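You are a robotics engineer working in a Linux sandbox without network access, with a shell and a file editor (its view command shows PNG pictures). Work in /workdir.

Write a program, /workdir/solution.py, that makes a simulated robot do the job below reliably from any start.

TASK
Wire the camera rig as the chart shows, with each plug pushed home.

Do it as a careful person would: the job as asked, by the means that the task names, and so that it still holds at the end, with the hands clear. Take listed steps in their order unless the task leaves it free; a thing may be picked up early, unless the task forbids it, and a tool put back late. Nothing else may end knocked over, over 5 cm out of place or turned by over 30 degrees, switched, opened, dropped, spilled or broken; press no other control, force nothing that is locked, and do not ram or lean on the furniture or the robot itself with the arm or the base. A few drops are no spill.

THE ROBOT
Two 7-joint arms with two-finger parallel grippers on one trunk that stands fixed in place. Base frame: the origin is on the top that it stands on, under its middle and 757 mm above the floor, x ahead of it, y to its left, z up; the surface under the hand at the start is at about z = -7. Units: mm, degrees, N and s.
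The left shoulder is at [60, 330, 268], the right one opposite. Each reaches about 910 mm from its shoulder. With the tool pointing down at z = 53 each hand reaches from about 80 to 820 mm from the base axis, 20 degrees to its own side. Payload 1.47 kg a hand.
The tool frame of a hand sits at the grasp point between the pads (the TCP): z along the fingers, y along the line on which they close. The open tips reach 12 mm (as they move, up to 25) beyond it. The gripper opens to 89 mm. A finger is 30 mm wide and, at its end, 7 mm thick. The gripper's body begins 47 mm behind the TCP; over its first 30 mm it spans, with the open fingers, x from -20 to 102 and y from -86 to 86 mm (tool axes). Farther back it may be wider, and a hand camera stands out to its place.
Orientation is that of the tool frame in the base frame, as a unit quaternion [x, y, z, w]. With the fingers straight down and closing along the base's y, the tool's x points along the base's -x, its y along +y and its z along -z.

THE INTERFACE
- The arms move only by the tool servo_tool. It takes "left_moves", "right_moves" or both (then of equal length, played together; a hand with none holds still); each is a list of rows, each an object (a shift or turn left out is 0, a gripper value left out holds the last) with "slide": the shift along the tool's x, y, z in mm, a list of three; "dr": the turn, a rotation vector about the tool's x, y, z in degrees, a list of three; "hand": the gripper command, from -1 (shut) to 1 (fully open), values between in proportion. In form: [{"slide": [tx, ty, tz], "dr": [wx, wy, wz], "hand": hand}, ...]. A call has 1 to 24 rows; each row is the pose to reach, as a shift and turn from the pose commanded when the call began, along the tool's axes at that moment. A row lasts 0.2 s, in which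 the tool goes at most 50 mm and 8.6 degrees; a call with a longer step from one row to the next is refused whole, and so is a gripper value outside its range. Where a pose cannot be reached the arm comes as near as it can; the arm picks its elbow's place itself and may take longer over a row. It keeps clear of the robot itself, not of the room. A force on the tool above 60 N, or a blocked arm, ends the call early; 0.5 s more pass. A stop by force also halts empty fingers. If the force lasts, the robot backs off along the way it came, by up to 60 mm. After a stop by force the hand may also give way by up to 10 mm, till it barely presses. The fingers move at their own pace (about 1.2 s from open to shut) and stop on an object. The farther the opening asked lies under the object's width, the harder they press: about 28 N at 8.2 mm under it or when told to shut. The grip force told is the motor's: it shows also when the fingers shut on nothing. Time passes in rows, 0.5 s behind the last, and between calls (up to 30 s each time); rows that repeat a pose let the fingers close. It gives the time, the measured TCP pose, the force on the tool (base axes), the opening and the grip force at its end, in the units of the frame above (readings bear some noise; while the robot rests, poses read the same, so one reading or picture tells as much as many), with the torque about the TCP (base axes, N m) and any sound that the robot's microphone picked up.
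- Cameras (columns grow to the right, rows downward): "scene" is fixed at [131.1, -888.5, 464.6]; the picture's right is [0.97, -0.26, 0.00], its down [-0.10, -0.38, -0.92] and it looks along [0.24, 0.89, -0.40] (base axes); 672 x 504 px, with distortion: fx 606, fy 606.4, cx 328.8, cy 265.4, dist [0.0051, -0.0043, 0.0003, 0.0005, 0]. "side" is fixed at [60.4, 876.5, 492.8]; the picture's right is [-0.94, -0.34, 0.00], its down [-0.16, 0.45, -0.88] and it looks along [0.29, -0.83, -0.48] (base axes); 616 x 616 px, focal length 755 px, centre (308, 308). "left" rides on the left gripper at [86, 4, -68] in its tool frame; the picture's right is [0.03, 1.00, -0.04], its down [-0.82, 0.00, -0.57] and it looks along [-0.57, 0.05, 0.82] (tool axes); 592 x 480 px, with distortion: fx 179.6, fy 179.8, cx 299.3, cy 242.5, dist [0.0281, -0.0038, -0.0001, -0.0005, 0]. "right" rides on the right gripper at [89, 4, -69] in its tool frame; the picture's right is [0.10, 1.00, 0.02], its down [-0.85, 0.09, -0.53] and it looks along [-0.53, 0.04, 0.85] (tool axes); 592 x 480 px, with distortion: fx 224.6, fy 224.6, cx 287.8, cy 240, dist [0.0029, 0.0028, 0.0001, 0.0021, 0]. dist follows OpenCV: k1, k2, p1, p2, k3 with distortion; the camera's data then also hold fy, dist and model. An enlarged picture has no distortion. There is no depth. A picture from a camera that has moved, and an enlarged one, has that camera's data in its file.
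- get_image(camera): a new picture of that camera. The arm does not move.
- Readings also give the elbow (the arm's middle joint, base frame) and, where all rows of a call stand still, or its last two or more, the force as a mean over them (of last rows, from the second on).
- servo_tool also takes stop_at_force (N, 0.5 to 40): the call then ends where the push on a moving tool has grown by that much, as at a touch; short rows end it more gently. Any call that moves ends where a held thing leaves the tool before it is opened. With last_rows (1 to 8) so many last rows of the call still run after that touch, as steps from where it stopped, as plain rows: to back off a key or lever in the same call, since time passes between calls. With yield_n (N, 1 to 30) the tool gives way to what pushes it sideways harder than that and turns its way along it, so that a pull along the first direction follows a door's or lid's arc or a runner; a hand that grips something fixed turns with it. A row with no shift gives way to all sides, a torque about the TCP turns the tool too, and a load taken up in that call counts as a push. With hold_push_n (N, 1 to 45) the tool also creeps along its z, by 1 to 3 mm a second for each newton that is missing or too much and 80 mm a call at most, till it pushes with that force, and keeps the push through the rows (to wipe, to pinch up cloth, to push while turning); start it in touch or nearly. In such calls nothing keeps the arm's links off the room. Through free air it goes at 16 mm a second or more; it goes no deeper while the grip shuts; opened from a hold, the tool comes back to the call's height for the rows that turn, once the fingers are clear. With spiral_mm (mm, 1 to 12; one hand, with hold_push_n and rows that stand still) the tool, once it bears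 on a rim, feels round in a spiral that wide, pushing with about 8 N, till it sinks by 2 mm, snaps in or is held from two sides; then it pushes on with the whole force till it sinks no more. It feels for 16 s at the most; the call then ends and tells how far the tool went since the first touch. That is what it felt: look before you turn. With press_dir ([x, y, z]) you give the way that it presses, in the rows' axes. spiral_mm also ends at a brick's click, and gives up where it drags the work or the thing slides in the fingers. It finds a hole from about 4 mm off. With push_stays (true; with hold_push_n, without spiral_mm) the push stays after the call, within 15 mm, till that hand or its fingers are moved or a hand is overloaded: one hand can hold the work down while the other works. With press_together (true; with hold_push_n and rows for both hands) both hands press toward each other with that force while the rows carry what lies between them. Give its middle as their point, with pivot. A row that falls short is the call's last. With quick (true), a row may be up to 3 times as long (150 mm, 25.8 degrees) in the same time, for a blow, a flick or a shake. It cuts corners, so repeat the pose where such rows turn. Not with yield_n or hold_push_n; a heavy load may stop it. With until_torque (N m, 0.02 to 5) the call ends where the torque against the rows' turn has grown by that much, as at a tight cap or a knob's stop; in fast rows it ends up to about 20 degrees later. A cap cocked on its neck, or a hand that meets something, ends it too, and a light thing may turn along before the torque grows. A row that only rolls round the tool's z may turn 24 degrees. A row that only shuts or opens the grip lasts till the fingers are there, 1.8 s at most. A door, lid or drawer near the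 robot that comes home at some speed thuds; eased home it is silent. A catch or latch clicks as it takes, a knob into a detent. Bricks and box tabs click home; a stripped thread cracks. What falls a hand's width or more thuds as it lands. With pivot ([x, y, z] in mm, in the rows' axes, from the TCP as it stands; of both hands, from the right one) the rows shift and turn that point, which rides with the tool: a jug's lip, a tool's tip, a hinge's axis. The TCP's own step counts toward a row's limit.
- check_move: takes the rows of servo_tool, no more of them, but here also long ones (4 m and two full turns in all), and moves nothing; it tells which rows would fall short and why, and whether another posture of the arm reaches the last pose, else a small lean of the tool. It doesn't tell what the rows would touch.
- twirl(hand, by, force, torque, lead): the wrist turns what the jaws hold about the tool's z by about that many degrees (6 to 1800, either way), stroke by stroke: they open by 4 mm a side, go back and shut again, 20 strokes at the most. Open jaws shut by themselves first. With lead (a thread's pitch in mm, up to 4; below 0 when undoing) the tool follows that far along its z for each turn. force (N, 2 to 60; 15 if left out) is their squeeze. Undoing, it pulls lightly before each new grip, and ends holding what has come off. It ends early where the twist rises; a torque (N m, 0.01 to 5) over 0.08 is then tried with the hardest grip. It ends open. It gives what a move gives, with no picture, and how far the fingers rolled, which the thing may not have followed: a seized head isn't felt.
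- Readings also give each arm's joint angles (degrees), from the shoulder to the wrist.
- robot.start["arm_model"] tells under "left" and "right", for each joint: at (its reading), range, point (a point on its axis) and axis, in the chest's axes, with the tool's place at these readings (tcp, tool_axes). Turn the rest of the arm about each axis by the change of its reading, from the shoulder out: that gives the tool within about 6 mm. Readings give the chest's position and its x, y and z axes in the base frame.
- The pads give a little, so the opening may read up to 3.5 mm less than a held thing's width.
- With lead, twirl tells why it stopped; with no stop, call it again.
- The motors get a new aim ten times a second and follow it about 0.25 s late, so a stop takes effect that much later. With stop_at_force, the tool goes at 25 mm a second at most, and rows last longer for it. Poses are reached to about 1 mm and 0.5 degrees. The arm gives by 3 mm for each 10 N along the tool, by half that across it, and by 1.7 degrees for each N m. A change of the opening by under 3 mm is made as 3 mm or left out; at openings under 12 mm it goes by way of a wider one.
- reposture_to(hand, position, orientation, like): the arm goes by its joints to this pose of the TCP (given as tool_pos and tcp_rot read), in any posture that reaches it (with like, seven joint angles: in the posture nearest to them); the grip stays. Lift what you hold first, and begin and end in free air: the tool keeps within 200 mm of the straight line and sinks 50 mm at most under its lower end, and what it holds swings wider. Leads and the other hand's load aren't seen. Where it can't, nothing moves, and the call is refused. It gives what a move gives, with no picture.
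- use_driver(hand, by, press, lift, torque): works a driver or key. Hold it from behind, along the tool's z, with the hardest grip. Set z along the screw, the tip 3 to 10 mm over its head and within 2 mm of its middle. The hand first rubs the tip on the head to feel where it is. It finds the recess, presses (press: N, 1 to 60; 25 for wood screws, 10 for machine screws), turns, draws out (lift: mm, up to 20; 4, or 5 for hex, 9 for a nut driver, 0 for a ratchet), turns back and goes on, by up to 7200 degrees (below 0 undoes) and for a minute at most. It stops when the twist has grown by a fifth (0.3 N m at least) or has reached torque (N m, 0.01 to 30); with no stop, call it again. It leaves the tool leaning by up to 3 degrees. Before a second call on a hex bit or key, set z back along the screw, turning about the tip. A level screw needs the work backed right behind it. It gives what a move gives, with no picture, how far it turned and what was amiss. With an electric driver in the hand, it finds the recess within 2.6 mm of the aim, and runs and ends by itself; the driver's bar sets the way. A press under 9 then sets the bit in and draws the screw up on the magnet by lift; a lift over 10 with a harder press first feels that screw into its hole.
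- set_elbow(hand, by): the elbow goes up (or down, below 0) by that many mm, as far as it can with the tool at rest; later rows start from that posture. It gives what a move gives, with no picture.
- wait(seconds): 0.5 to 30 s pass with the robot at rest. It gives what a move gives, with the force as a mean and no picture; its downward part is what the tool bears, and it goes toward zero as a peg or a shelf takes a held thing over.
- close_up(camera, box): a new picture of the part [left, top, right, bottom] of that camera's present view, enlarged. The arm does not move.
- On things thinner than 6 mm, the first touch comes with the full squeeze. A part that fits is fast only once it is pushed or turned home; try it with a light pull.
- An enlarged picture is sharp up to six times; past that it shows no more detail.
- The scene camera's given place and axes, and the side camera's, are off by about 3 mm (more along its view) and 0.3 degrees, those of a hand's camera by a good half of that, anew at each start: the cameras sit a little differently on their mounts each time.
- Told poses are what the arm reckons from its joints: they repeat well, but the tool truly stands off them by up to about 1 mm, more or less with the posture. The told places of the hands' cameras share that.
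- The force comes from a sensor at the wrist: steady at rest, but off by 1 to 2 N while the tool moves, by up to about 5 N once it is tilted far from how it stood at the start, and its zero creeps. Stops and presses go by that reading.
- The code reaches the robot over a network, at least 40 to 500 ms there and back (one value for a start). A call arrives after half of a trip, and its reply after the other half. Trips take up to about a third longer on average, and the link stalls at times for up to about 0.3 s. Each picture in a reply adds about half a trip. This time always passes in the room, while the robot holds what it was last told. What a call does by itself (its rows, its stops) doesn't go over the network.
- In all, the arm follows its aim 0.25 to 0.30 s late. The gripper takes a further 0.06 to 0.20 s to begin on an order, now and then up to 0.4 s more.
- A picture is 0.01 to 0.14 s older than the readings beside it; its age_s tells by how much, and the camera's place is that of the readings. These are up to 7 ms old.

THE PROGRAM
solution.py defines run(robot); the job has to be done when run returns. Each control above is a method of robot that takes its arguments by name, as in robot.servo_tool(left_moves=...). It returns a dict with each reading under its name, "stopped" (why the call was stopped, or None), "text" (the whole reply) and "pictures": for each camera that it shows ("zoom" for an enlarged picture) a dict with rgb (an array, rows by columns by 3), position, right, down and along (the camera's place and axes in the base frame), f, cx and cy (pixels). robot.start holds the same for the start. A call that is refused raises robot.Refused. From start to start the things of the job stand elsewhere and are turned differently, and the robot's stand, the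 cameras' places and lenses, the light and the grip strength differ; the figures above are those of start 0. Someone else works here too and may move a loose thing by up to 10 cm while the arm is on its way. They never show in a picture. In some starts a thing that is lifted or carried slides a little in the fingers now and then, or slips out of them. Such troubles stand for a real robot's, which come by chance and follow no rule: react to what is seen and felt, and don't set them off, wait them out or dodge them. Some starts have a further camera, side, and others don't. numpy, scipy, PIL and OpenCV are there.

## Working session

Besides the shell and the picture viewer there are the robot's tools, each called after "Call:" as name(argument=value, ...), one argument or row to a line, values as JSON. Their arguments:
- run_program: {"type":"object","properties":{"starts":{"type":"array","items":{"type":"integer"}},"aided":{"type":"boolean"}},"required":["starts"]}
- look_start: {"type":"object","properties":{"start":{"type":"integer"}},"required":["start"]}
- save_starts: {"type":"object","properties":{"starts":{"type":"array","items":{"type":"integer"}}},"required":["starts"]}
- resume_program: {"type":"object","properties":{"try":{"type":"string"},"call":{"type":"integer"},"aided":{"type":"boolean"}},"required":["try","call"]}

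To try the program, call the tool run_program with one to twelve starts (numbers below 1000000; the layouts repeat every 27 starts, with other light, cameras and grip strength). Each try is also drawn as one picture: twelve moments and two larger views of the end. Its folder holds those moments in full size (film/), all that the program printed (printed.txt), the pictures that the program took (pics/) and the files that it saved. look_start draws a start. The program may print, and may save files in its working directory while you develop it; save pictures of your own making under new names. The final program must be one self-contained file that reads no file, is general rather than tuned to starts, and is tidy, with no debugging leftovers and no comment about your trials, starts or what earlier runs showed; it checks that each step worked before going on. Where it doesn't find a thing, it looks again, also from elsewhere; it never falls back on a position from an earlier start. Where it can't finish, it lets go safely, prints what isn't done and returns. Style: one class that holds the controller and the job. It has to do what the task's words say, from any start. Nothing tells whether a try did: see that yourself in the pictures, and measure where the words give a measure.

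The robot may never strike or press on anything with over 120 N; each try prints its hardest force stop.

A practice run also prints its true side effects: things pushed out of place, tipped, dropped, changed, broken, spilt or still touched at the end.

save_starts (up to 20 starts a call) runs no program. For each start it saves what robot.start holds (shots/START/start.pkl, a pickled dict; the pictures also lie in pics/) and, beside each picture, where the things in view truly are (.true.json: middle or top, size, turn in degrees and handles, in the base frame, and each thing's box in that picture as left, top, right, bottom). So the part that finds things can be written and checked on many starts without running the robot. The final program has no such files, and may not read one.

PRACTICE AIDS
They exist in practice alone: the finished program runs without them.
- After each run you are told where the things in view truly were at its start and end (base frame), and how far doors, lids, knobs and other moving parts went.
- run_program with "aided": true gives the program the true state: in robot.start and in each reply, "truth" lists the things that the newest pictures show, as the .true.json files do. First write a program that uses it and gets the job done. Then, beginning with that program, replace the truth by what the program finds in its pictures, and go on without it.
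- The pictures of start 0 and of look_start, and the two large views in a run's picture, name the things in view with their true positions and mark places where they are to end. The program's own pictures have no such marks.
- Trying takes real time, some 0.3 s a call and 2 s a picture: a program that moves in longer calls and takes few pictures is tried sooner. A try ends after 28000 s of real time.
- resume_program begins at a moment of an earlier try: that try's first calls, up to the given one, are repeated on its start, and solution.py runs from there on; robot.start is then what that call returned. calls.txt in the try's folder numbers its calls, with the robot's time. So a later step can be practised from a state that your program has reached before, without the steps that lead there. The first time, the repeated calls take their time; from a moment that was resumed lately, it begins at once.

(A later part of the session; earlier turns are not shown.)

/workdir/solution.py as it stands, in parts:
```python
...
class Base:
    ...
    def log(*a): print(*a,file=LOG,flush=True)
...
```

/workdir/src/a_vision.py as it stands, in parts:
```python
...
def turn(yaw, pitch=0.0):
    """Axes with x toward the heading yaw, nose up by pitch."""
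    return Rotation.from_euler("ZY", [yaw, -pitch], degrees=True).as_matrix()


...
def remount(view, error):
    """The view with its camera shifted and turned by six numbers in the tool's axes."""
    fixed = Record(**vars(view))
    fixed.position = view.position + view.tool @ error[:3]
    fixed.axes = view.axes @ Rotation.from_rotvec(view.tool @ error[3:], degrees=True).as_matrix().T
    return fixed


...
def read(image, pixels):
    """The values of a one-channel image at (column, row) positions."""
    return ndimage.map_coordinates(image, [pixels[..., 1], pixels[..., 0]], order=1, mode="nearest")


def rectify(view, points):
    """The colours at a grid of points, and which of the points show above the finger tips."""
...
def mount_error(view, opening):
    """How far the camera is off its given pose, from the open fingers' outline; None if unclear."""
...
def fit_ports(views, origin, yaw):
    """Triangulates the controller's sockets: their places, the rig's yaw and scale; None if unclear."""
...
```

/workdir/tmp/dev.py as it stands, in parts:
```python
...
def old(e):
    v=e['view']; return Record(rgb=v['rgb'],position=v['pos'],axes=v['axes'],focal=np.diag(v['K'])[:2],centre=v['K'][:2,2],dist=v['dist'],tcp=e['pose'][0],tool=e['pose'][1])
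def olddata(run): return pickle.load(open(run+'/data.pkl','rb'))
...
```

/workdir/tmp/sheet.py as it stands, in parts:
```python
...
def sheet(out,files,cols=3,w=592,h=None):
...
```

View /workdir/start0/pics/000_side.png

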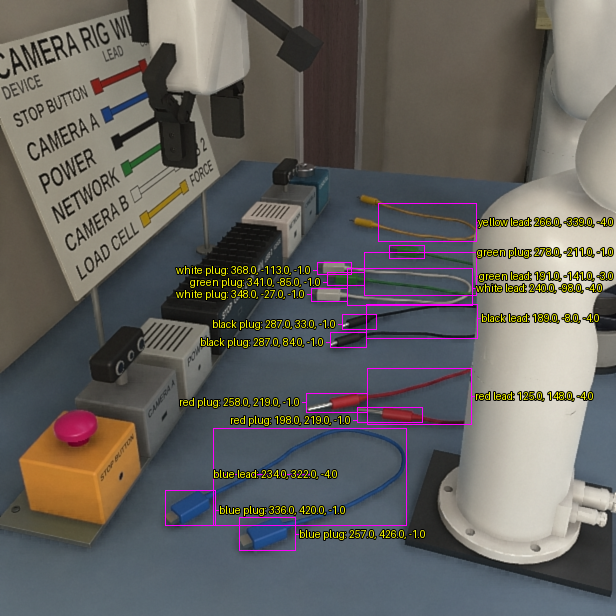

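```bash
cd /workdir && python tmp/t10.py && cat runs/005_start0/log.txt | head -80; cat tmp/sheet.py tmp/mont.py tmp/truth.py; ls runs/005_start0 runs/005_start0/pics | head -60
```

```text
{'left': False, 'right': False}
0 0.3 red 1.23 red 1.22 red 0.82 red 0.79 blu 1.20 blu 0.76 bla 1.12 bla 1.08 bla 0.76 gre 1.07 gre 1.06 gre 0.85 gre 0.72 whi 1.05 whi 1.04 whi 0.91
0 0.3 red 0.81 red 0.72 bla 1.03 bla 1.02 bla 0.83 bla 0.80 bla 0.74 gre 1.27 gre 1.23 gre 0.79 gre 0.76 whi 1.30 whi 1.02 whi 0.81 yel 0.98 yel 0.76
    red [2.2 0.2] 0 1.35    red [ 1.8 -0.4] 0 1.35    blu [ 1.4 -0.3] 0 1.34    blu [ 0.5 -1. ] 0 1.31    bla [ 0.6 -1.1] 0 1.05    bla [ 1.1 -1.1] 0 1.02    gre [ 2.9 -0.7] 0 1.35    gre [ 3.1 -0.5] 0 1.35    whi [ 9.  -1.4] 2 1.18    whi [ 3.5 -0.6] -1 1.22
{'left': False, 'right': False}
1 0.3 red 1.26 red 1.24 red 0.89 red 0.87 blu 1.26 blu 1.20 blu 0.80 blu 0.80 blu 0.74 bla 1.23 bla 1.17 bla 1.00 bla 0.75 bla 0.72 gre 1.06 gre 1.02 whi 1.20 whi 1.09 whi 1.07 whi 0.85 whi 0.82
1 0.3 red 1.13 red 0.95 red 0.84 bla 1.14 bla 1.13 bla 1.03 bla 0.79 bla 0.74 gre 1.23 gre 1.20 gre 0.80 gre 0.78 gre 0.76 whi 1.23 whi 1.22 yel 1.15 yel 1.07 yel 0.80
    red [ 1.4 -0.6] 0 1.35    red [ 1.5 -0.6] 0 1.35    blu [ 0.8 -1. ] -1 1.27    blu [ 1.2 -0.5] -1 1.32    bla [ 2.6 -1.8] -2 1.2    bla [ 1.6 -2. ] -2 1.08    gre [ 1.6 -0.1] 0 1.35    gre [ 1.9 -0.7] 0 1.34    whi [1.7 0.8] 0 1.34    whi [1.7 1.2] 1 1.35
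{'left': False, 'right': False}
2 0.3 red 1.15 red 1.06 red 0.87 red 0.87 blu 1.19 blu 1.16 blu 0.83 blu 0.76 blu 0.75 bla 1.17 bla 0.88 gre 0.84 gre 0.72 gre 0.70 whi 1.11 whi 1.07 whi 1.05 whi 0.95 whi 0.71 yel 0.78 yel 0.73
2 0.2 bla 1.16 bla 0.95 bla 0.83 bla 0.77 bla 0.72 gre 1.25 gre 1.22 gre 0.79 gre 0.76 whi 1.28 whi 1.28 whi 0.82 whi 0.77 yel 0.86 yel 0.83
    red [2.8 0.3] 0 1.35    red [2.7 0.9] 0 1.35    blu [ 2.8 -1. ] -1 1.35    blu [ 2.6 -0.3] 0 1.35    bla [ 3.6 -1.4] -2 1.09    bla [2.1 0.2] 1 1.32    gre [1.8 0.8] 0 1.35    gre [1.5 1.8] 0 1.35    whi [6.2 0.6] -2 1.18    whi [3.2 0.4] 0 1.24
{'left': False, 'right': False}
3 0.2 blu 1.24 blu 1.21 blu 0.77 blu 0.77 bla 1.08 bla 0.81 bla 0.75 bla 0.71 bla 0.71 gre 0.72 whi 1.16 whi 1.14 whi 0.71
3 0.2 red 1.06 red 0.86 bla 1.22 bla 0.80 gre 1.24 gre 1.22 gre 0.77 gre 0.72 whi 1.17 whi 1.10 yel 0.89 yel 0.84
    red [1.1 0.5] 0 1.35    red [ 1.6 -0.3] 0 1.35    blu [ 0.7 -1. ] 0 1.34    blu [ 1.3 -0.9] 0 1.34    bla [6.5 0.1] -2 1.13    bla [ 2.2 -0.7] -1 1.23    gre [ 1.9 -0. ] 1 1.35    gre [1.9 0.8] 1 1.32    whi [1.6 0.2] 0 1.35    whi [ 2.  -0.4] 0 1.35
{'left': False, 'right': False}
4 0.4 red 1.27 red 1.25 red 0.86 red 0.86 blu 1.25 blu 0.98 blu 0.81 blu 0.74 bla 1.20 bla 1.12 bla 1.00 bla 0.90 bla 0.72 gre 1.12 gre 1.06 gre 0.94 gre 0.80 gre 0.79 whi 1.15 whi 1.12 whi 1.06 whi 0.98 whi 0.77
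4 0.3 red 1.11 red 0.96 red 0.88 red 0.70 bla 1.15 bla 1.08 bla 0.84 bla 0.73 bla 0.72 gre 1.25 gre 1.16 gre 0.89 gre 0.79 gre 0.79 whi 1.29 whi 1.26 whi 0.78 whi 0.77 yel 1.26 yel 1.24 yel 0.86 yel 0.85
    red [2.  0.1] 0 1.35    red [ 2.5 -0.7] 0 1.35    blu [0.8 2.7] 0 1.33    blu [1.1 1.8] 0 1.35    bla [ 2.7 -0.4] -1 1.25    bla [3.5 0.6] -1 1.26    gre [ 2.1 -0.2] 0 1.35    gre [ 2.4 -0.6] 0 1.35    whi [ 1.6 -0.8] 0 1.31    whi [ 1.7 -0.5] 0 1.3
{'left': False, 'right': False}
6 0.3 red 1.27 red 1.24 red 0.86 red 0.85 blu 1.24 blu 1.07 blu 0.79 blu 0.71 bla 1.10 bla 1.03 bla 0.94 bla 0.83 bla 0.81 gre 1.08 gre 0.99 whi 1.21 whi 1.08 whi 1.04 whi 0.76 whi 0.74
6 0.3 bla 1.04 bla 1.02 bla 0.92 bla 0.80 bla 0.78 gre 1.28 gre 1.27 gre 0.80 gre 0.78 whi 1.26 whi 1.17 whi 0.78 yel 1.08 yel 1.03 yel 0.76
    red [ 1.5 -0.6] 0 1.35    red [ 1.1 -0.9] 0 1.35    blu [ 1.4 -0.1] 0 1.35    blu [ 1.3 -0.6] -1 1.34    bla [ 1.  -1.1] 1 1.17    bla [ 1.3 -1.2] -1 1.14    gre [1.7 0.7] 1 1.35    gre [ 1.8 -1. ] -1 1.35    whi [1.6 0.2] 0 1.27    whi [1.2 0.5] 0 1.2
{'left': array([-1.74,  0.35, -1.91, -0.12, -0.18, -0.02]), 'right': array([-2.12,  0.15,  0.33,  0.12, -0.01,  0.02])} {'left': (array([432.62,  41.36,  25.98]), np.float64(4.859321501383067), np.float64(0.9979852873730488), np.float64(0.2772517232318356), 0.9246805310249329), 'right': (array([433.96,  42.11,  26.85]), np.float64(4.621444070142928), np.float64(0.9982528347759432), np.float64(0.07120636146964249), 0.926794707775116)}
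touch 24.74926165135536 [0.7, -0.3, 0.4] 18.0 ["stopped in row 12 (right hand): the force on the tool changed by as much as was asked; the commanded pose now lies on the row's line, as far along as the tool got"]
white down [-0.36 -0.72 -0.05] [0.4, -0.2, -0.2] 27.2 []
grip [0.3, -0.5, -0.1] 18.0 28.7 []
front [-4.07 -0.28  0.7 ] [ 0.49 -0.14 -0.3 ] [0.02 0.08 0.01] 18.0
  [-2.59  0.6   0.1 ] [-1.12 -0.21  0.  ] [0.03 0.06 0.02] 18.0
  [-2.1   0.46 -0.  ] [-2.01 -0.04  0.3 ] [0.08 0.09 0.03] 18.0
  [-1.58  0.62  0.1 ] [-4.2  -1.07  1.6 ] [0.11 0.1  0.01] 18.0
  [-1.    0.37 -0.2 ] [-6.57 -0.57  2.4 ] [0.07 0.09 0.01] 18.0
  [-0.6   0.34 -0.1 ] [-9.17 -1.77  4.3 ] [ 0.05  0.15 -0.02] 18.0
  [-0.21  0.21  0.2 ] [-11.09  -1.91   5.3 ] [ 0.08  0.16 -0.02] 18.0
  [ 0.88  0.12 -0.  ] [-12.56  -2.7    6.  ] [ 0.04  0.14 -0.04] 18.0
  [ 1.29  0.19 -0.  ] [-13.79  -3.1    6.9 ] [ 0.03  0.19 -0.07] 18.0
  [1.89 0.14 0.1 ] [-16.43  -3.39   7.3 ] [ 0.05  0.18 -0.07] 18.0
  [ 5.88 -0.08 -0.  ] [-12.17  -1.62   4.4 ] [ 0.01  0.13 -0.05] 18.0 heard: snap
  [ 5.89  0.02 -0.  ] [-15.25  -3.68   6.6 ] [ 0.06  0.12 -0.11] 18.0
  [ 5.89  0.02 -0.  ] [-17.13  -3.43   7.4 ] [ 0.02  0.07 -0.14] 18.0
  [ 5.99  0.01 -0.  ] [-21.66  -4.87   9.6 ] [ 0.02  0.05 -0.18] 18.0
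  [ 6.    0.11 -0.  ] [-23.54  -4.52  10.5 ] [-0.02  0.01 -0.19] 18.0
  [ 6.1  0.1 -0. ] [-27.26  -5.82  12.8 ] [ 0.01  0.08 -0.17] 18.0
  [ 6.2   0.09 -0.1 ] [-28.55  -5.62  13.2 ] [-0.02  0.15 -0.18] 18.0
  [ 6.31  0.18 -0.2 ] [-30.23  -5.38  13.8 ] [-0.05  0.16 -0.2 ] 18.0
  [ 6.63  0.46 -0.4 ] [-33.62  -6.31  13.6 ] [-0.04  0.23 -0.21] 18.0
open [ 6.52  0.37 -0.3 ] [-0.02 -0.2  -0.1 ] [ 0.05 -0.    0.01] 26.0
truth [(array([-61.68, -87.4 , -27.85]), np.float64(10.378555929857072), 90), (array([-2.52, -0.88, -0.85]), np.float64(0.37855592985707176), 90)]
white down [1.1  0.43 2.45] [0.3, -0.3, 4.4] 26.0 []
grip [0.9, 0.7, 4.8] 18.0 27.7 []
front [-3.78 -0.75 -0.7 ] [ 0.29 -0.12  0.3 ] [0.04 0.04 0.  ] 18.0
touch [-1.38 -0.84 -0.4 ] [-0.63 -0.35 -0.2 ] [0.09 0.   0.  ] 18.0 stopped in row 6 (right hand): the force on the tool changed by as much as was asked; the commanded pose now lies on the row's line, as far along as the tool got
spiral [ 8.39 -2.83  3.4 ] [-1.04 -0.42 -0.2 ] [ 0.02 -0.09  0.  ] 18.0 the right tool went since the first touch: [9.8, -1.3, 5.1] heard: snap stopped in row 3 (right hand): it sank and bears again, or is held from two sides; the commanded pose is now the measured one
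open [ 8.39 -2.83  3.3 ] [-0.22 -0.28 -0.1 ] [ 0.05 -0.03  0.01] 26.0
truth [(array([-3.19, -0.47,  0.15]), np.float64(-0.6214440701429282), 86), (array([ -2.52, 231.23,  -0.85]), np.float64(0.37855592985707176), 90)]
green down [ 0.5  -0.03 -0.75] [0.4, 0.2, 0.0] 26.0 []
grip [0.1, 0.1, -0.1] 18.0 27.9 []
front [-3.82 -0.57 -0.2 ] [ 0.27 -0.32 -0.4 ] [0.05 0.05 0.02] 18.0
  [-2.69 -0.16 -0.  ] [ 0.27 -0.42 -0.2 ] [0.06 0.05 0.02] 18.0
  [-1.61 -0.45 -0.4 ] [-0.23 -0.38 -0.6 ] [ 0.06 -0.03  0.01] 18.0
  [0.04 0.02 0.3 ] [-1.2 -0.  -0.2] [0.06 0.03 0.02] 18.0
  [ 1.01 -0.36  0.4 ] [-3.    0.14  0.5 ] [0.07 0.03 0.03] 18.0
  [ 1.52 -0.3   0.7 ] [-4.07 -0.67  1.1 ] [ 0.05  0.04 -0.01] 18.0
  [ 3.03 -0.22  0.4 ] [-3.62 -0.11  0.4 ] [ 0.06 -0.03  0.03] 18.0
  [ 3.93 -0.19  0.6 ] [-4.62 -1.33  1.9 ] [ 0.06  0.03 -0.03] 18.0
  [ 4.85 -0.07  0.6 ] [-7.09 -0.83  2.7 ] [ 0.02  0.01 -0.01] 18.0
  [ 4.95 -0.08  0.6 ] [-8.02 -1.16  3.2 ] [ 0.05  0.04 -0.02] 18.0
  [ 5.74 -0.14  0.6 ] [-11.98  -3.04   6.3 ] [ 0.02  0.01 -0.07] 18.0
  [ 5.84 -0.15  0.6 ] [-13.36  -2.73   5.4 ] [ 0.07  0.04 -0.07] 18.0
  [ 6.76 -0.02  0.7 ] [-15.67  -3.95   7.9 ] [ 0.01  0.03 -0.1 ] 18.0
  [ 8.64 -0.27  0.5 ] [-13.05  -2.56   5.4 ] [ 0.04  0.09 -0.09] 18.0
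  [ 9.66 -0.06  0.4 ] [-16.27  -3.9    6.5 ] [ 0.09  0.02 -0.1 ] 18.0 heard: snap
  [10.17  0.    0.3 ] [-17.31  -4.42   7.2 ] [ 0.1   0.   -0.11] 18.0
  [10.44 -0.32  0.5 ] [-19.41  -4.25   8.2 ] [ 0.08 -0.07 -0.15] 18.0
  [10.55 -0.23  0.5 ] [-21.01  -4.22   8.9 ] [ 0.03 -0.01 -0.16] 18.0
  [10.66 -0.14  0.4 ] [-25.02  -5.4   11.2 ] [-0.04  0.03 -0.16] 18.0
  [10.66 -0.14  0.4 ] [-26.5   -5.18  11.9 ] [-0.09  0.06 -0.19] 18.0
  [10.87 -0.05  0.3 ] [-28.96  -6.99  13.5 ] [-0.09  0.12 -0.18] 18.0
  [10.97 -0.06 -0.2 ] [-31.53  -6.58  13.7 ] [-0.14  0.19 -0.21] 18.0
open [11.07 -0.07 -0.4 ] [ 0.08 -0.31 -0.1 ] [0.05 0.02 0.  ] 26.0
truth [(array([-153.55, -223.39,  -27.85]), np.float64(-51.62144407014293), 90), (array([-3.12, -0.79, -0.85]), np.float64(0.37855592985707176), 89)]
green down [0.53 0.86 1.75] [-0.3, -0.5, 4.5] 26.0 []
grip [1.7, 0.9, 3.9] 18.5 27.9 []
front [-4.07  0.11  0.8 ] [-0.25 -0.58 -0.5 ] [ 0.1  -0.04  0.  ] 18.0
touch [-2.77  0.11  0.3 ] [-0.43 -0.37 -0.9 ] [0.06 0.02 0.01] 18.0 stopped in row 5 (right hand): the force on the tool changed by as much as was asked; the commanded pose now lies on the row's line, as far along as the tool got
spiral [10.98 -2.31  1.5 ] [-1.65 -0.57 -0.5 ] [ 0.07 -0.09 -0.01] 18.0 the right tool went since the first touch: [13.5, -1.0, 2.1] heard: snap stopped in row 3 (right hand): it sank and bears again, or is held from two sides; the commanded pose is now the measured one
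open [10.98 -2.31  1.4 ] [-0.24 -0.48 -0.5 ] [ 0.08 -0.03 -0.01] 26.0
truth [(array([-3.51, -0.3 , -0.85]), np.float64(-0.6214440701429282), 89), (array([ -3.12, 178.25,  -0.85]), np.float64(0.37855592985707176), 89)]
touch 25.61672510820396 [0.3, -0.4, 0.9] 17.5 ["stopped in row 10 (left hand): the force on the tool changed by as much as was asked; the commanded pose now lies on the row's line, as far along as the tool got"]
black down [0.36 0.32 0.32] [0.1, -0.5, 0.3] 21.5 []
grip [0.3, -0.7, 0.2] 12.5 28.4 []
front [-4.57  0.02  0.47] [-0.33 -0.37  0.  ] [ 0.05 -0.05  0.  ] 12.5
  [-2.34  0.34  0.07] [-0.35 -0.57  0.2 ] [ 0.08 -0.05  0.  ] 12.5
  [-1.58 -0.23  0.17] [ 0.07 -0.41  0.1 ] [0.05 0.02 0.  ] 12.5
  [ 0.24 -0.08 -0.43] [-1.95 -0.54  0.  ] [ 0.03 -0.01  0.  ] 12.5
  [ 1.02 -0.35 -0.43] [-3.7   0.21  0.6 ] [0.07 0.04 0.02] 12.5
  [ 1.42 -0.28 -0.63] [-4.65 -0.41  0.7 ] [0.05 0.09 0.  ] 12.5
  [ 1.72 -0.31 -0.73] [-6.06 -0.49 -0.1 ] [0.06 0.09 0.  ] 12.5
  [ 1.82 -0.32 -0.73] [-9.13  1.18  3.5 ] [0.09 0.08 0.04] 12.5
  [ 2.03 -0.24 -0.63] [-13.18   1.92   5.5 ] [0.05 0.14 0.06] 12.5
  [ 2.03 -0.24 -0.53] [-15.36   2.31   7.  ] [0.1  0.13 0.07] 12.5
  [ 2.13 -0.24 -0.53] [-17.71   1.81   7.7 ] [0.08 0.15 0.07] 12.5
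  [ 2.23 -0.25 -0.43] [-21.66   3.75  10.1 ] [0.11 0.17 0.1 ] 12.5
import sys,cv2,numpy as np,os
def sheet(out,files,cols=3,w=592,h=None):
    ims=[]
    for f in files:
        im=cv2.imread(f) if isinstance(f,str) else f
        hh=h or int(w*0.82)
        s=min(w/im.shape[1],hh/im.shape[0]); im=cv2.resize(im,(min(w,int(im.shape[1]*s)),min(hh,int(im.shape[0]*s))),interpolation=cv2.INTER_AREA if s<1 else cv2.INTER_CUBIC)
        c=np.zeros((hh,w,3),np.uint8); c[:im.shape[0],:im.shape[1]]=im
        if isinstance(f,str): cv2.putText(c,os.path.basename(f)[:-4],(3,16),0,0.55,(0,255,255),1)
        ims.append(c)
    while len(ims)%cols: ims.append(ims[0]*0)
    cv2.imwrite(out,np.vstack([np.hstack(ims[k:k+cols]) for k in range(0,len(ims),cols)]))
if __name__=='__main__':
    sheet(sys.argv[1],sys.argv[4:],int(sys.argv[2]),int(sys.argv[3]))
import pickle,sys,numpy as np,cv2
def load(i): return pickle.load(open(f'/workdir/shots/{i}/start.pkl','rb'))
if __name__=='__main__':
    cam=sys.argv[1]; ids=[int(a) for a in sys.argv[3:]]
    ims=[]
    for i in ids:
        d=load(i)
        im=d['pictures'][cam]['rgb'][:,:,::-1].copy() if cam in d['pictures'] else np.zeros((480,640,3),np.uint8)
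        im=cv2.resize(im,(640,int(640*im.shape[0]/im.shape[1])))
        c=np.zeros((520,640,3),np.uint8); c[:min(520,im.shape[0])]=im[:520]
        cv2.putText(c,str(i),(5,25),0,1,(0,255,255),2)
        ims.append(c)
    while len(ims)%3: ims.append(ims[0]*0)
    cv2.imwrite(sys.argv[2],np.vstack([np.hstack(ims[k:k+3]) for k in range(0,len(ims),3)]))
import json,numpy as np
def truth(i):
    out={}
    for c in ('scene','left','right','side'):
        try: d=json.load(open(f'/workdir/shots/{i}/pics/000_{c}.true.json'))
        except: continue
        for t in d['things']:
            out[(t['name'],tuple(t.get('centre',t.get('top',[0]))))]=t
    return list(out.values())
if __name__=='__main__':
    for i in range(32):
        T=truth(i)
        print(i,set(t['name'] for t in T if 'lead' not in t['name'] and 'plug' not in t['name']),' '.join(f"{t['name'][:3]}({t['centre'][0]:.0f},{t['centre'][1]:.0f},{t['centre'][2]:.0f},{(t['yaw']+90):.0f}{'' if t.get('tilt')==90 else ' T%s'%t.get('tilt')})" for t in T if 'plug' in t['name']))
    for i in range(0,32,3):
        print({t['name']:t['size'] for t in truth(i) if 'plug' in t['name']})
runs/005_start0:
calls.txt
data.pkl
film
film.png
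log.txt
pics
printed.txt
solution.py

runs/005_start0/pics:
000_left.json
000_left.png
000_right.json
000_right.png
000_scene.json
000_scene.png
000_side.json
000_side.png
002_left.json
002_left.png
003_right.json
003_right.png
006_zoom.json
006_zoom.png
007_zoom.json
007_zoom.png
009_zoom.json
009_zoom.png
012_zoom.json
012_zoom.png
014_zoom.json
014_zoom.png
017_zoom.json
017_zoom.png
023_scene.json
023_scene.png
029_zoom.json
029_zoom.png
034_zoom.json
034_zoom.png
056_zoom.json
056_zoom.png
060_zoom.json
060_zoom.png
061_scene.json
061_scene.png
062_scene.json
062_scene.png
068_zoom.json
068_zoom.png
074_zoom.json
074_zoom.png
076_zoom.json
076_zoom.png
079_zoom.json
079_zoom.png
082_zoom.json
082_zoom.png
083_scene.json
```

View /workdir/tmp/a.png

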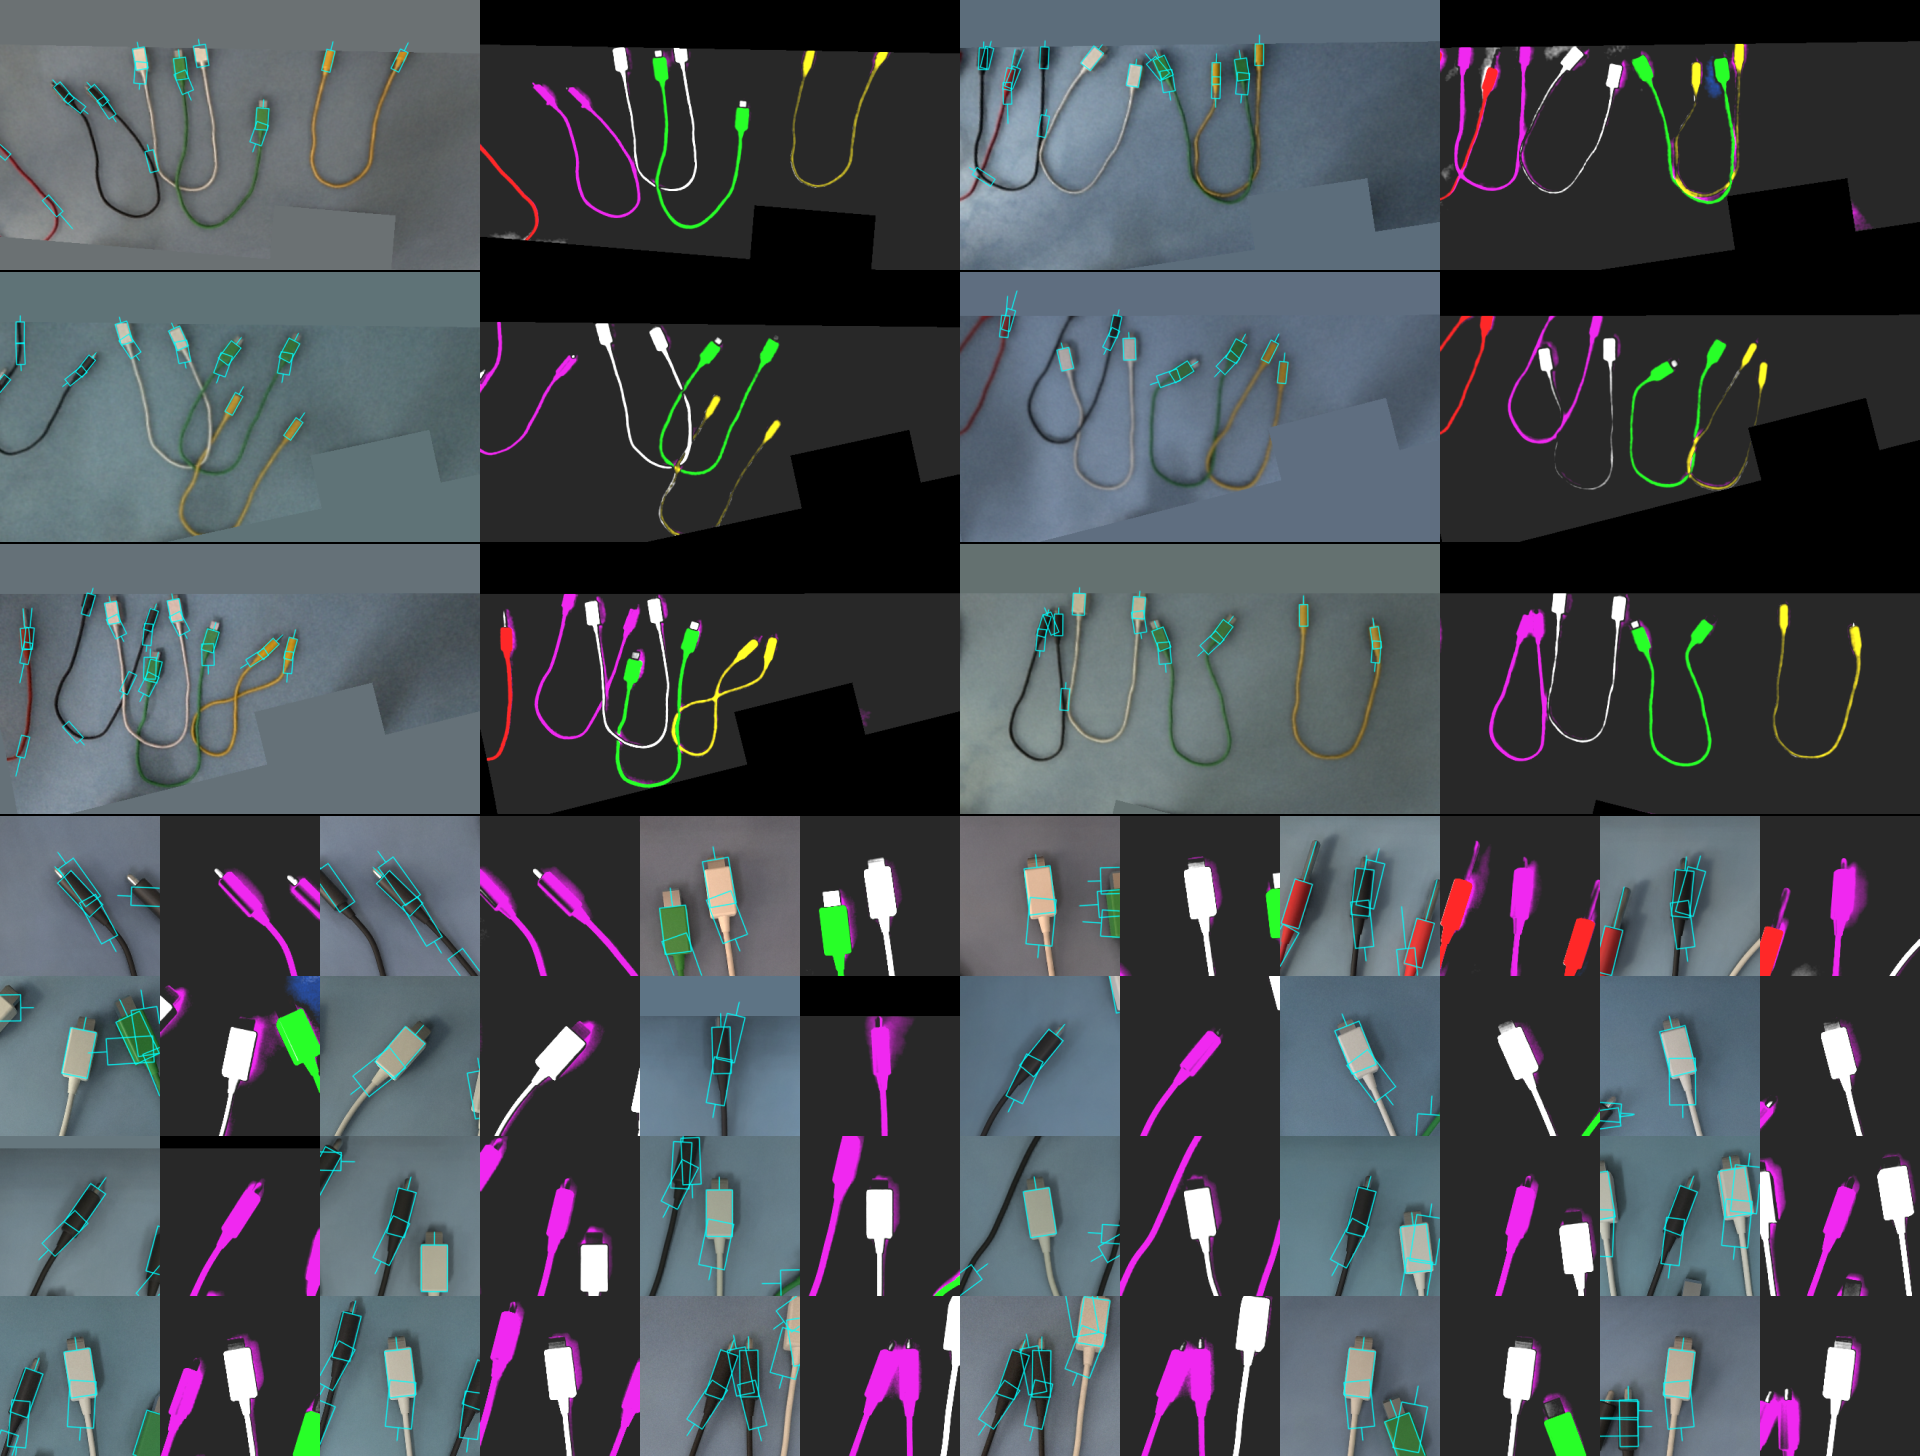

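```bash
cd /workdir && cat > tmp/t11.py <<'E'
exec(open('/workdir/tmp/dev.py').read())
d=olddata('runs/005_start0'); D=d['D'] if isinstance(d,dict) else d
print([(e['tag'],e['hand']) for e in D])
ims=[e['view']['rgb'][:,:,::-1].copy() for e in D if e['tag'] in('grip','front','home','after')]
sheet('tmp/b.png',ims[:4]+ims[8:12]+ims[16:24],4,400,326)
E
python tmp/t11.py; sed -n 80,140p runs/005_start0/log.txt
```

```text
[('fing', 'left'), ('fing', 'right'), ('grip', 'right'), ('front', 'right'), ('home', 'right'), ('after', 'right'), ('grip', 'right'), ('front', 'right'), ('touch', 'right'), ('home', 'right'), ('after', 'right'), ('grip', 'right'), ('front', 'right'), ('home', 'right'), ('after', 'right'), ('grip', 'right'), ('front', 'right'), ('touch', 'right'), ('home', 'right'), ('after', 'right'), ('grip', 'left'), ('front', 'left'), ('home', 'left'), ('after', 'left'), ('grip', 'left'), ('front', 'left'), ('touch', 'left'), ('home', 'left'), ('after', 'left'), ('grip', 'left'), ('front', 'left'), ('home', 'left'), ('after', 'left'), ('grip', 'left'), ('front', 'left'), ('touch', 'left'), ('home', 'left'), ('after', 'left')]
  [ 2.23 -0.25 -0.43] [-21.66   3.75  10.1 ] [0.11 0.17 0.1 ] 12.5
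  [ 2.23 -0.25 -0.33] [-23.93   3.04  11.1 ] [0.14 0.22 0.11] 12.5
  [ 2.32 -0.36 -0.33] [-27.57   5.05  12.9 ] [0.12 0.25 0.14] 12.5
  [ 2.42 -0.37 -0.23] [-29.83   4.44  13.6 ] [0.13 0.28 0.14] 12.5
  [ 9.67 -0.08 -0.53] [-17.61   3.     8.  ] [0.07 0.27 0.08] 12.5 heard: snap
  [ 9.66 -0.18 -0.53] [-21.56   3.74  10.2 ] [0.15 0.25 0.13] 12.5
  [ 9.77 -0.09 -0.53] [-23.6    3.31  10.8 ] [0.1  0.29 0.13] 12.5
  [ 9.76 -0.19 -0.43] [-27.21   4.52  12.9 ] [0.14 0.33 0.19] 12.5
  [ 9.86 -0.2  -0.43] [-29.87   3.94  13.4 ] [0.12 0.31 0.21] 12.5
  [ 9.96 -0.21 -0.43] [-31.55   4.29  14.4 ] [0.21 0.37 0.22] 12.5
  [10.15 -0.32 -0.53] [-35.62   4.83  15.8 ] [0.19 0.51 0.24] 12.5
open [10.16 -0.22 -0.53] [ 0.16 -0.52 -0.1 ] [ 0.08  0.02 -0.01] 21.2
truth [(array([-96.62,  73.59, -26.98]), np.float64(41.140678498616936), 90), (array([-1.49,  0.27,  0.02]), np.float64(-0.8593215013830671), 90)]
black down [ 0.5  -1.19  0.92] [0.1, -0.3, 0.3] 21.2 []
grip [-0.3, -0.5, 0.2] 12.5 28.4 []
front [-4.34  0.51  0.47] [ 0.07 -0.31 -0.2 ] [0.03 0.01 0.01] 12.5
touch [ 1.38 -0.68 -0.43] [-0.44 -0.46 -0.4 ] [0.03 0.03 0.  ] 12.5 stopped in row 9 (left hand): the force on the tool changed by as much as was asked; the commanded pose now lies on the row's line, as far along as the tool got
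spiral [ 9.79 -0.99 -0.03] [-0.85 -0.53 -0.8 ] [ 0.03 -0.02 -0.02] 12.5 the left tool went since the first touch: [7.5, 0.5, 0.5] heard: snap stopped in row 3 (left hand): it sank and bears again, or is held from two sides; the commanded pose is now the measured one
open [ 9.79 -0.99 -0.03] [-0.03 -0.4   0.1 ] [ 0.04  0.01 -0.01] 21.2
truth [(array([-0.36, -0.23,  0.02]), np.float64(0.14067849861693293), 88), (array([  -1.49, -178.77,    0.02]), np.float64(-0.8593215013830671), 90)]
red down [ 0.84 -0.74 30.12] [0.3, -0.2, 0.3] 21.2 []
grip [0.2, -0.2, 0.4] 0.0 22.0 []
front [-4.21  0.33  0.67] [-0.1   0.01  0.1 ] [-0.01 -0.01 -0.01] 0.0
  [-1.69  0.52  0.47] [-0.02 -0.2   0.  ] [ 0.03 -0.01  0.  ] 0.0
  [1.22 0.47 0.37] [ 0.36 -0.43  0.1 ] [ 0.04  0.04 -0.01] 0.0
  [3.73 0.56 0.37] [ 0.27 -0.42  0.2 ] [0.05 0.04 0.  ] 0.0
  [5.87 0.88 0.27] [-0.01 -0.1   0.4 ] [ 0.01 -0.    0.  ] 0.0
  [8.01 0.1  0.27] [-0.01 -0.1  -0.3 ] [ 0.    0.   -0.01] 0.0
  [10.54  0.28  0.37] [ 0.38 -0.23  0.  ] [0.03 0.06 0.  ] 0.0
  [13.75  0.31  0.37] [-0.24 -0.48  0.1 ] [ 0.07 -0.03  0.  ] 0.0
  [16.26  0.3   0.17] [-0.03 -0.4   0.2 ] [ 0.05 -0.    0.  ] 0.0
  [18.42 -0.28  0.37] [ 0.   0.  -0.1] [0. 0. 0.] 0.0
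  [20.56  0.13  0.27] [0.01 0.1  0.2 ] [-0.03  0.01  0.  ] 0.0
  [23.86  0.05  0.07] [-0.2   0.02  0.4 ] [-0.01 -0.03  0.  ] 0.0
  [26.09  0.27 -0.03] [ 0.4  -0.03 -0.2 ] [0.01 0.06 0.  ] 0.0
  [28.44  0.77  0.37] [-0.22 -0.18  0.3 ] [ 0.04 -0.03 -0.01] 0.0
  [30.58 -0.01  0.17] [-0.02 -0.2   0.4 ] [ 0.03  0.01 -0.01] 0.0
  [33.77 -0.29  0.37] [-0.22 -0.18  0.2 ] [ 0.03 -0.03 -0.01] 0.0
open [33.87 -0.29  0.27] [-0.32 -0.27  0.2 ] [ 0.05 -0.05 -0.01] 20.8
truth [(array([-212.18,   92.08,  -26.98]), np.float64(2.140678498616933), 90), (array([-152.4 ,   87.  ,  -26.98]), np.float64(34.140678498616936), 90)]
red down [ 1.54 -0.04 31.22] [-0.3, 0.3, 0.3] 20.8 []
grip [0.0, 0.0, 0.0] 0.0 22.5 []
front [-4.76 -0.    0.17] [ 0.09 -0.11  0.4 ] [0.01 0.02 0.  ] 0.0
touch [ 4.99  0.07 -0.03] [ 0.39 -0.13  0.1 ] [0.01 0.07 0.  ] 0.0
spiral [36.59  1.2   0.57] [-7.87 -0.44  0.2 ] [-0.02 -0.09  0.  ] 0.0 the left tool went since the first touch: [0.1, 0.9, 0.9]
open [36.49  1.21  0.77] [-1.06  0.49  0.7 ] [-0.01 -0.03  0.  ] 20.8
truth [(array([-212.18, -193.13,  -26.98]), np.float64(2.140678498616933), 90), (array([-152.4 , -198.21,  -26.98]), np.float64(34.140678498616936), 90)]
```

View /workdir/tmp/b.png

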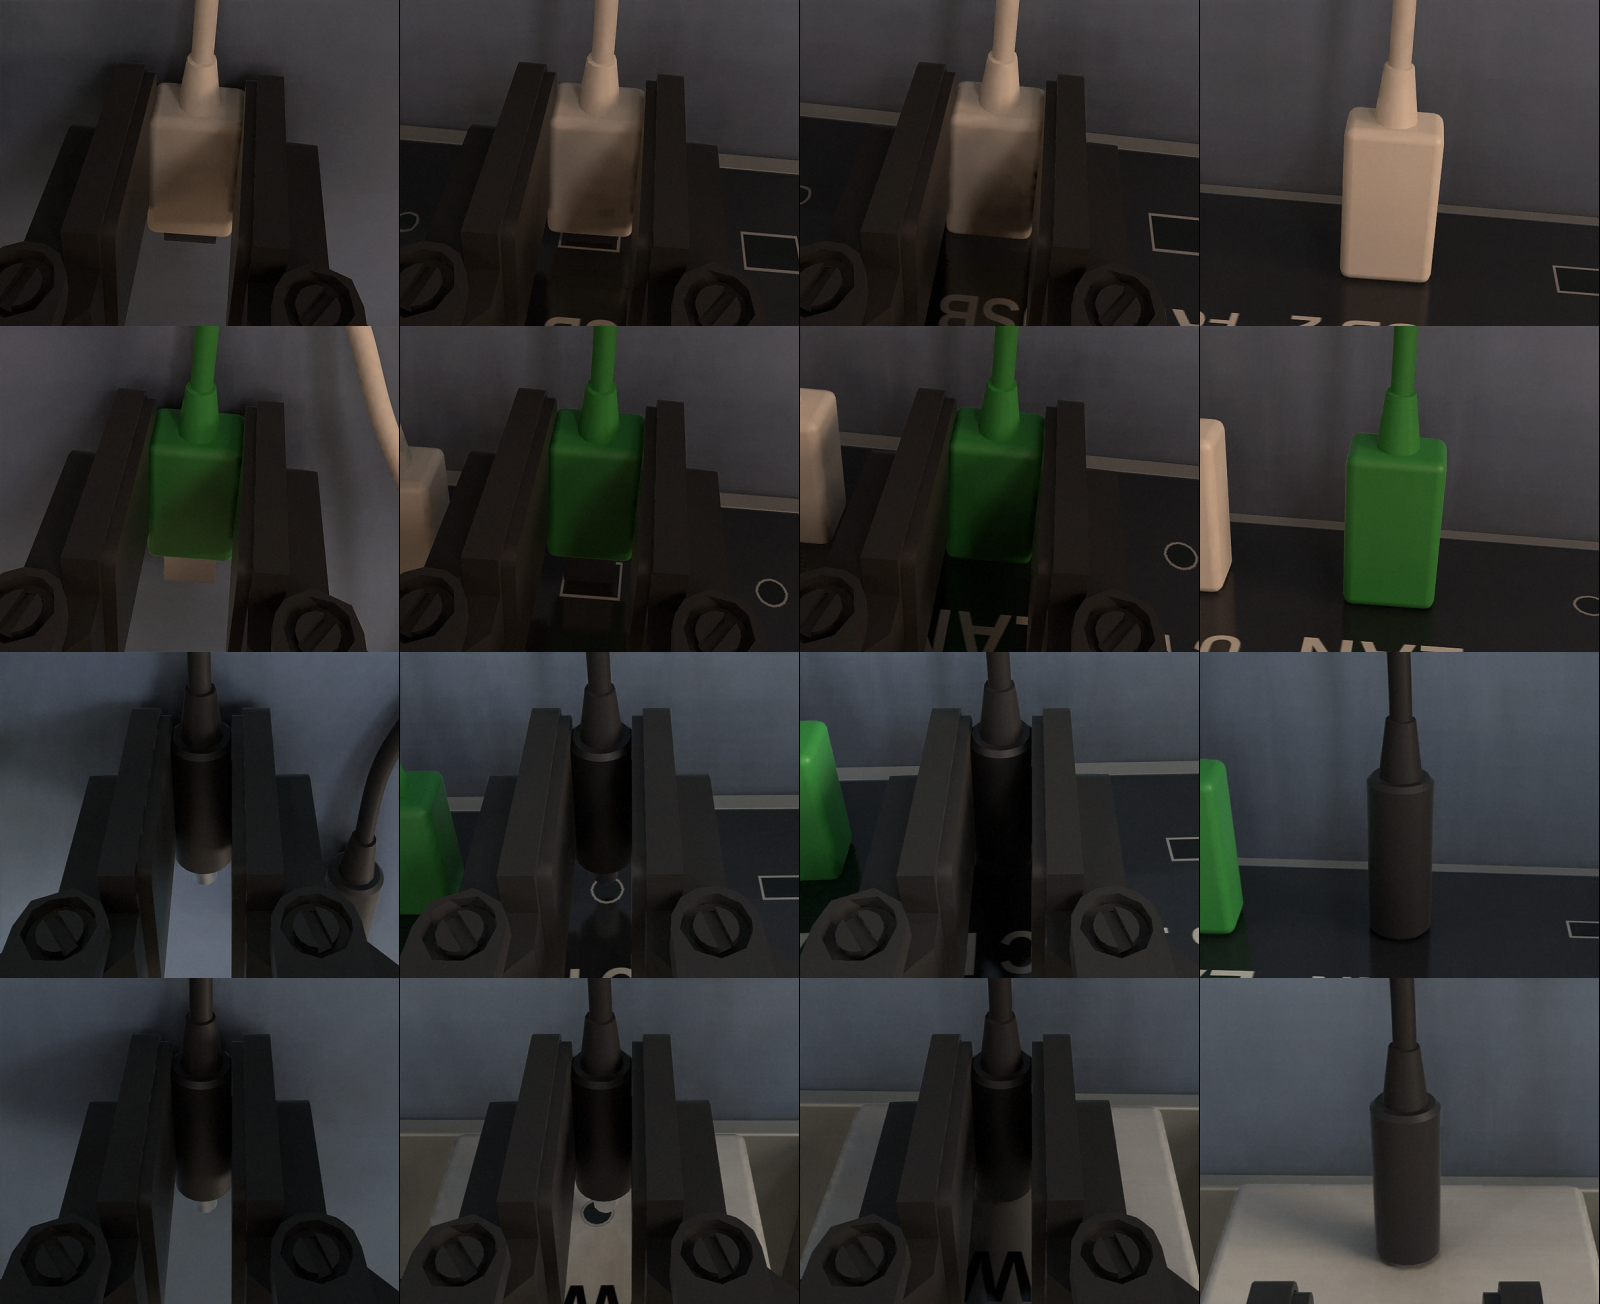

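```bash
cd /workdir && cat > tmp/t12.py <<'E'
exec(open('/workdir/tmp/dev.py').read())
C=[]
for run in sorted(glob.glob('/workdir/runs/004*')):
    d=olddata(run); D=d['D']; o,yaw=D[2]['rig']
    X={e['hand']:mount_error(old(e),e['width']) for e in D if e['tag']=='fing'}
    F=fit_ports([remount(old(e),X['left']) for e in D if e['tag']=='ctl' and e['hand']=='left'],o,yaw); o=F.places.mean(0)-33*UP; yaw=F.yaw
    for e in D:
        if e['tag']=='plug':
            v=remount(old(e),X[e['hand']])
            T=e['truth']; c=T['name'].split()[0]; m=np.array(T['centre'])+turn(T['yaw']+90)[:,0]*F.scale*(10.3-PLUGS[c].pin)/2; m[2]=o[2]+6.3
            C.append(dict(run=run[-1],view=v,colour=c,m=m,yaw=T['yaw']+90,o=o,ryaw=yaw,scale=F.scale,T=T))
pickle.dump(C,open('tmp/close.pkl','wb'))
for e in C:
    if e['colour']!='black': continue
    v=e['view']; x,y=np.meshgrid(np.arange(-10,11,2.),np.arange(-15,15.1,1.5))
    col,_=rectify(v,e['m']+np.stack([x,y,0*x],-1)@turn(e['yaw']).T)
    mat=np.median(v.rgb.reshape(-1,3),0)
    L=np.log((col.mean(1)+8)/(mat+8))
    print(e['run'],mat,'\n  b ',' '.join(f'{a:4.0f}' for a in L[:,2]*100),'\n r-b',' '.join(f'{a:4.0f}' for a in (L[:,0]-L[:,2])*100))
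print(C[0]['T'],C[2]['T'],C[4]['T'],C[6]['T'])
E
python tmp/t12.py
```

```text
0 [ 96. 104. 116.] 
  b   -19  -28  -37  -44  -50  -55 -128 -119 -109  -93  -71  -44  -48  -85  -34  -24  -16  -12   -5   -1   -0 
 r-b   -3   -1    0    1    2    4   19   31   32   31   29   32   34   21    1   -1   -1   -1   -1   -1   -1
0 [ 93. 100. 112.] 
  b   -22  -31  -42  -51  -57  -61 -125 -118 -109  -92  -70  -48  -57  -92  -40  -30  -24  -18  -14  -12  -10 
 r-b   -1    0    2    4    5    6   22   32   33   30   28   31   34   21    0   -1   -1   -2   -2   -2   -2
1 [117. 128. 135.] 
  b   -41  -45  -47  -51  -65  -85 -152 -149 -137 -114 -102  -89  -85  -93  -21  -16  -13  -11  -11  -10  -11 
 r-b   -9   -8   -9   -9   -7   -2    8   21   25   24   24   26   27   22    0   -0   -1   -1   -1   -1   -2
1 [124. 139. 147.] 
  b   -47  -50  -53  -60  -83  -96 -150 -150 -139 -121 -107  -92  -86  -90  -18  -10   -7   -4   -3   -2   -3 
 r-b   -7   -7   -7   -7   -5    0   10   22   26   26   27   29   28   20    1    0    0    0   -0   -1   -1
2 [ 80.  96. 110.] 
  b   -37  -39  -41  -44  -48  -53 -117 -120 -109  -98  -98  -89  -87  -90  -44  -35  -30  -25  -17  -15  -14 
 r-b   -0   -0   -0    0    1    3   18   28   34   33   33   31   27   16   -2   -2   -3   -3   -3   -3   -3
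2 [ 83. 102. 117.] 
  b    -4   -8  -13  -18  -22  -26  -36 -110  -98  -77  -90 -101 -109 -111 -100  -31  -22  -18  -15  -10   -3 
 r-b   -1    0   -0    0    0    1    4   19   29   33   34   34   34   35   18    0   -1   -0   -1   -1   -1
3 [108. 124. 131.] 
  b    -0   -2   -5   -8  -10  -17 -101 -119 -103  -99 -108 -120 -130 -137  -66  -18  -14  -12   -9   -3    1 
 r-b   -0   -0   -1   -1   -0   -1    7   23   27   28   30   32   30   26    4   -0   -1   -1   -1   -1   -2
3 [133. 154. 163.] 
  b   -14  -15  -15  -15  -19  -49 -100 -134 -125 -119 -114 -120 -128 -131  -77  -23  -20  -16   -9   -4   -1 
 r-b   -0    0    0    0    0    1    7   24   30   31   31   33   33   27    8    1    1    1    1    0   -1
4 [101. 130. 141.] 
  b   -15  -19  -19  -20  -25  -65  -93 -129 -127 -120 -107 -106 -107 -109 -103  -18  -13  -10   -5   -3   -2 
 r-b    1    1    2    1    0    2   12   28   34   35   35   36   36   33   23    1    1    1    1    1    1
4 [ 93. 119. 129.] 
  b   -11  -14  -16  -16  -19  -24  -55 -118 -124 -121 -107  -99 -105 -109 -113  -32  -14   -9   -7   -4   -1 
 r-b   -1   -0   -0   -0   -1    0    3   23   32   34   34   34   35   35   29    9    1   -1   -1   -1   -1
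6 [ 93. 100. 108.] 
  b   -80  -71  -65  -56  -66  -91 -163 -148 -136 -120 -112 -109 -110 -112  -21  -13  -11   -7   -4   -1   -0 
 r-b   14    7    3    0   -3    6   29   36   38   34   35   37   37   33    4    0    0    0   -0   -0   -0
6 [ 90.  97. 105.] 
  b   -20  -23  -26  -39  -58  -71 -140 -139 -129 -118 -112 -107 -100 -124  -75  -73  -83  -91 -112 -125 -132 
 r-b   -0    1    1    2    4   10   31   38   37   36   37   37   37   37    7    1    2    7   13   21   29
{'name': 'red plug', 'centre': [198.0, 219.0, -1.0], 'size': [13.0, 13.0, 71.0], 'yaw': -83.0, 'tilt': 90, 'foot_top_z': [-7.0, 6.0]} {'name': 'blue plug', 'centre': [257.0, 426.0, -1.0], 'size': [18.0, 12.0, 51.0], 'yaw': -43.0, 'tilt': 90, 'foot_top_z': [-7.0, 5.0]} {'name': 'black plug', 'centre': [287.0, 84.0, -1.0], 'size': [13.0, 13.0, 52.0], 'yaw': -42.0, 'tilt': 90, 'foot_top_z': [-7.0, 6.0]} {'name': 'green plug', 'centre': [278.0, -211.0, -1.0], 'size': [18.0, 12.0, 55.0], 'yaw': -89.0, 'tilt': 90, 'foot_top_z': [-7.0, 5.0]}
```

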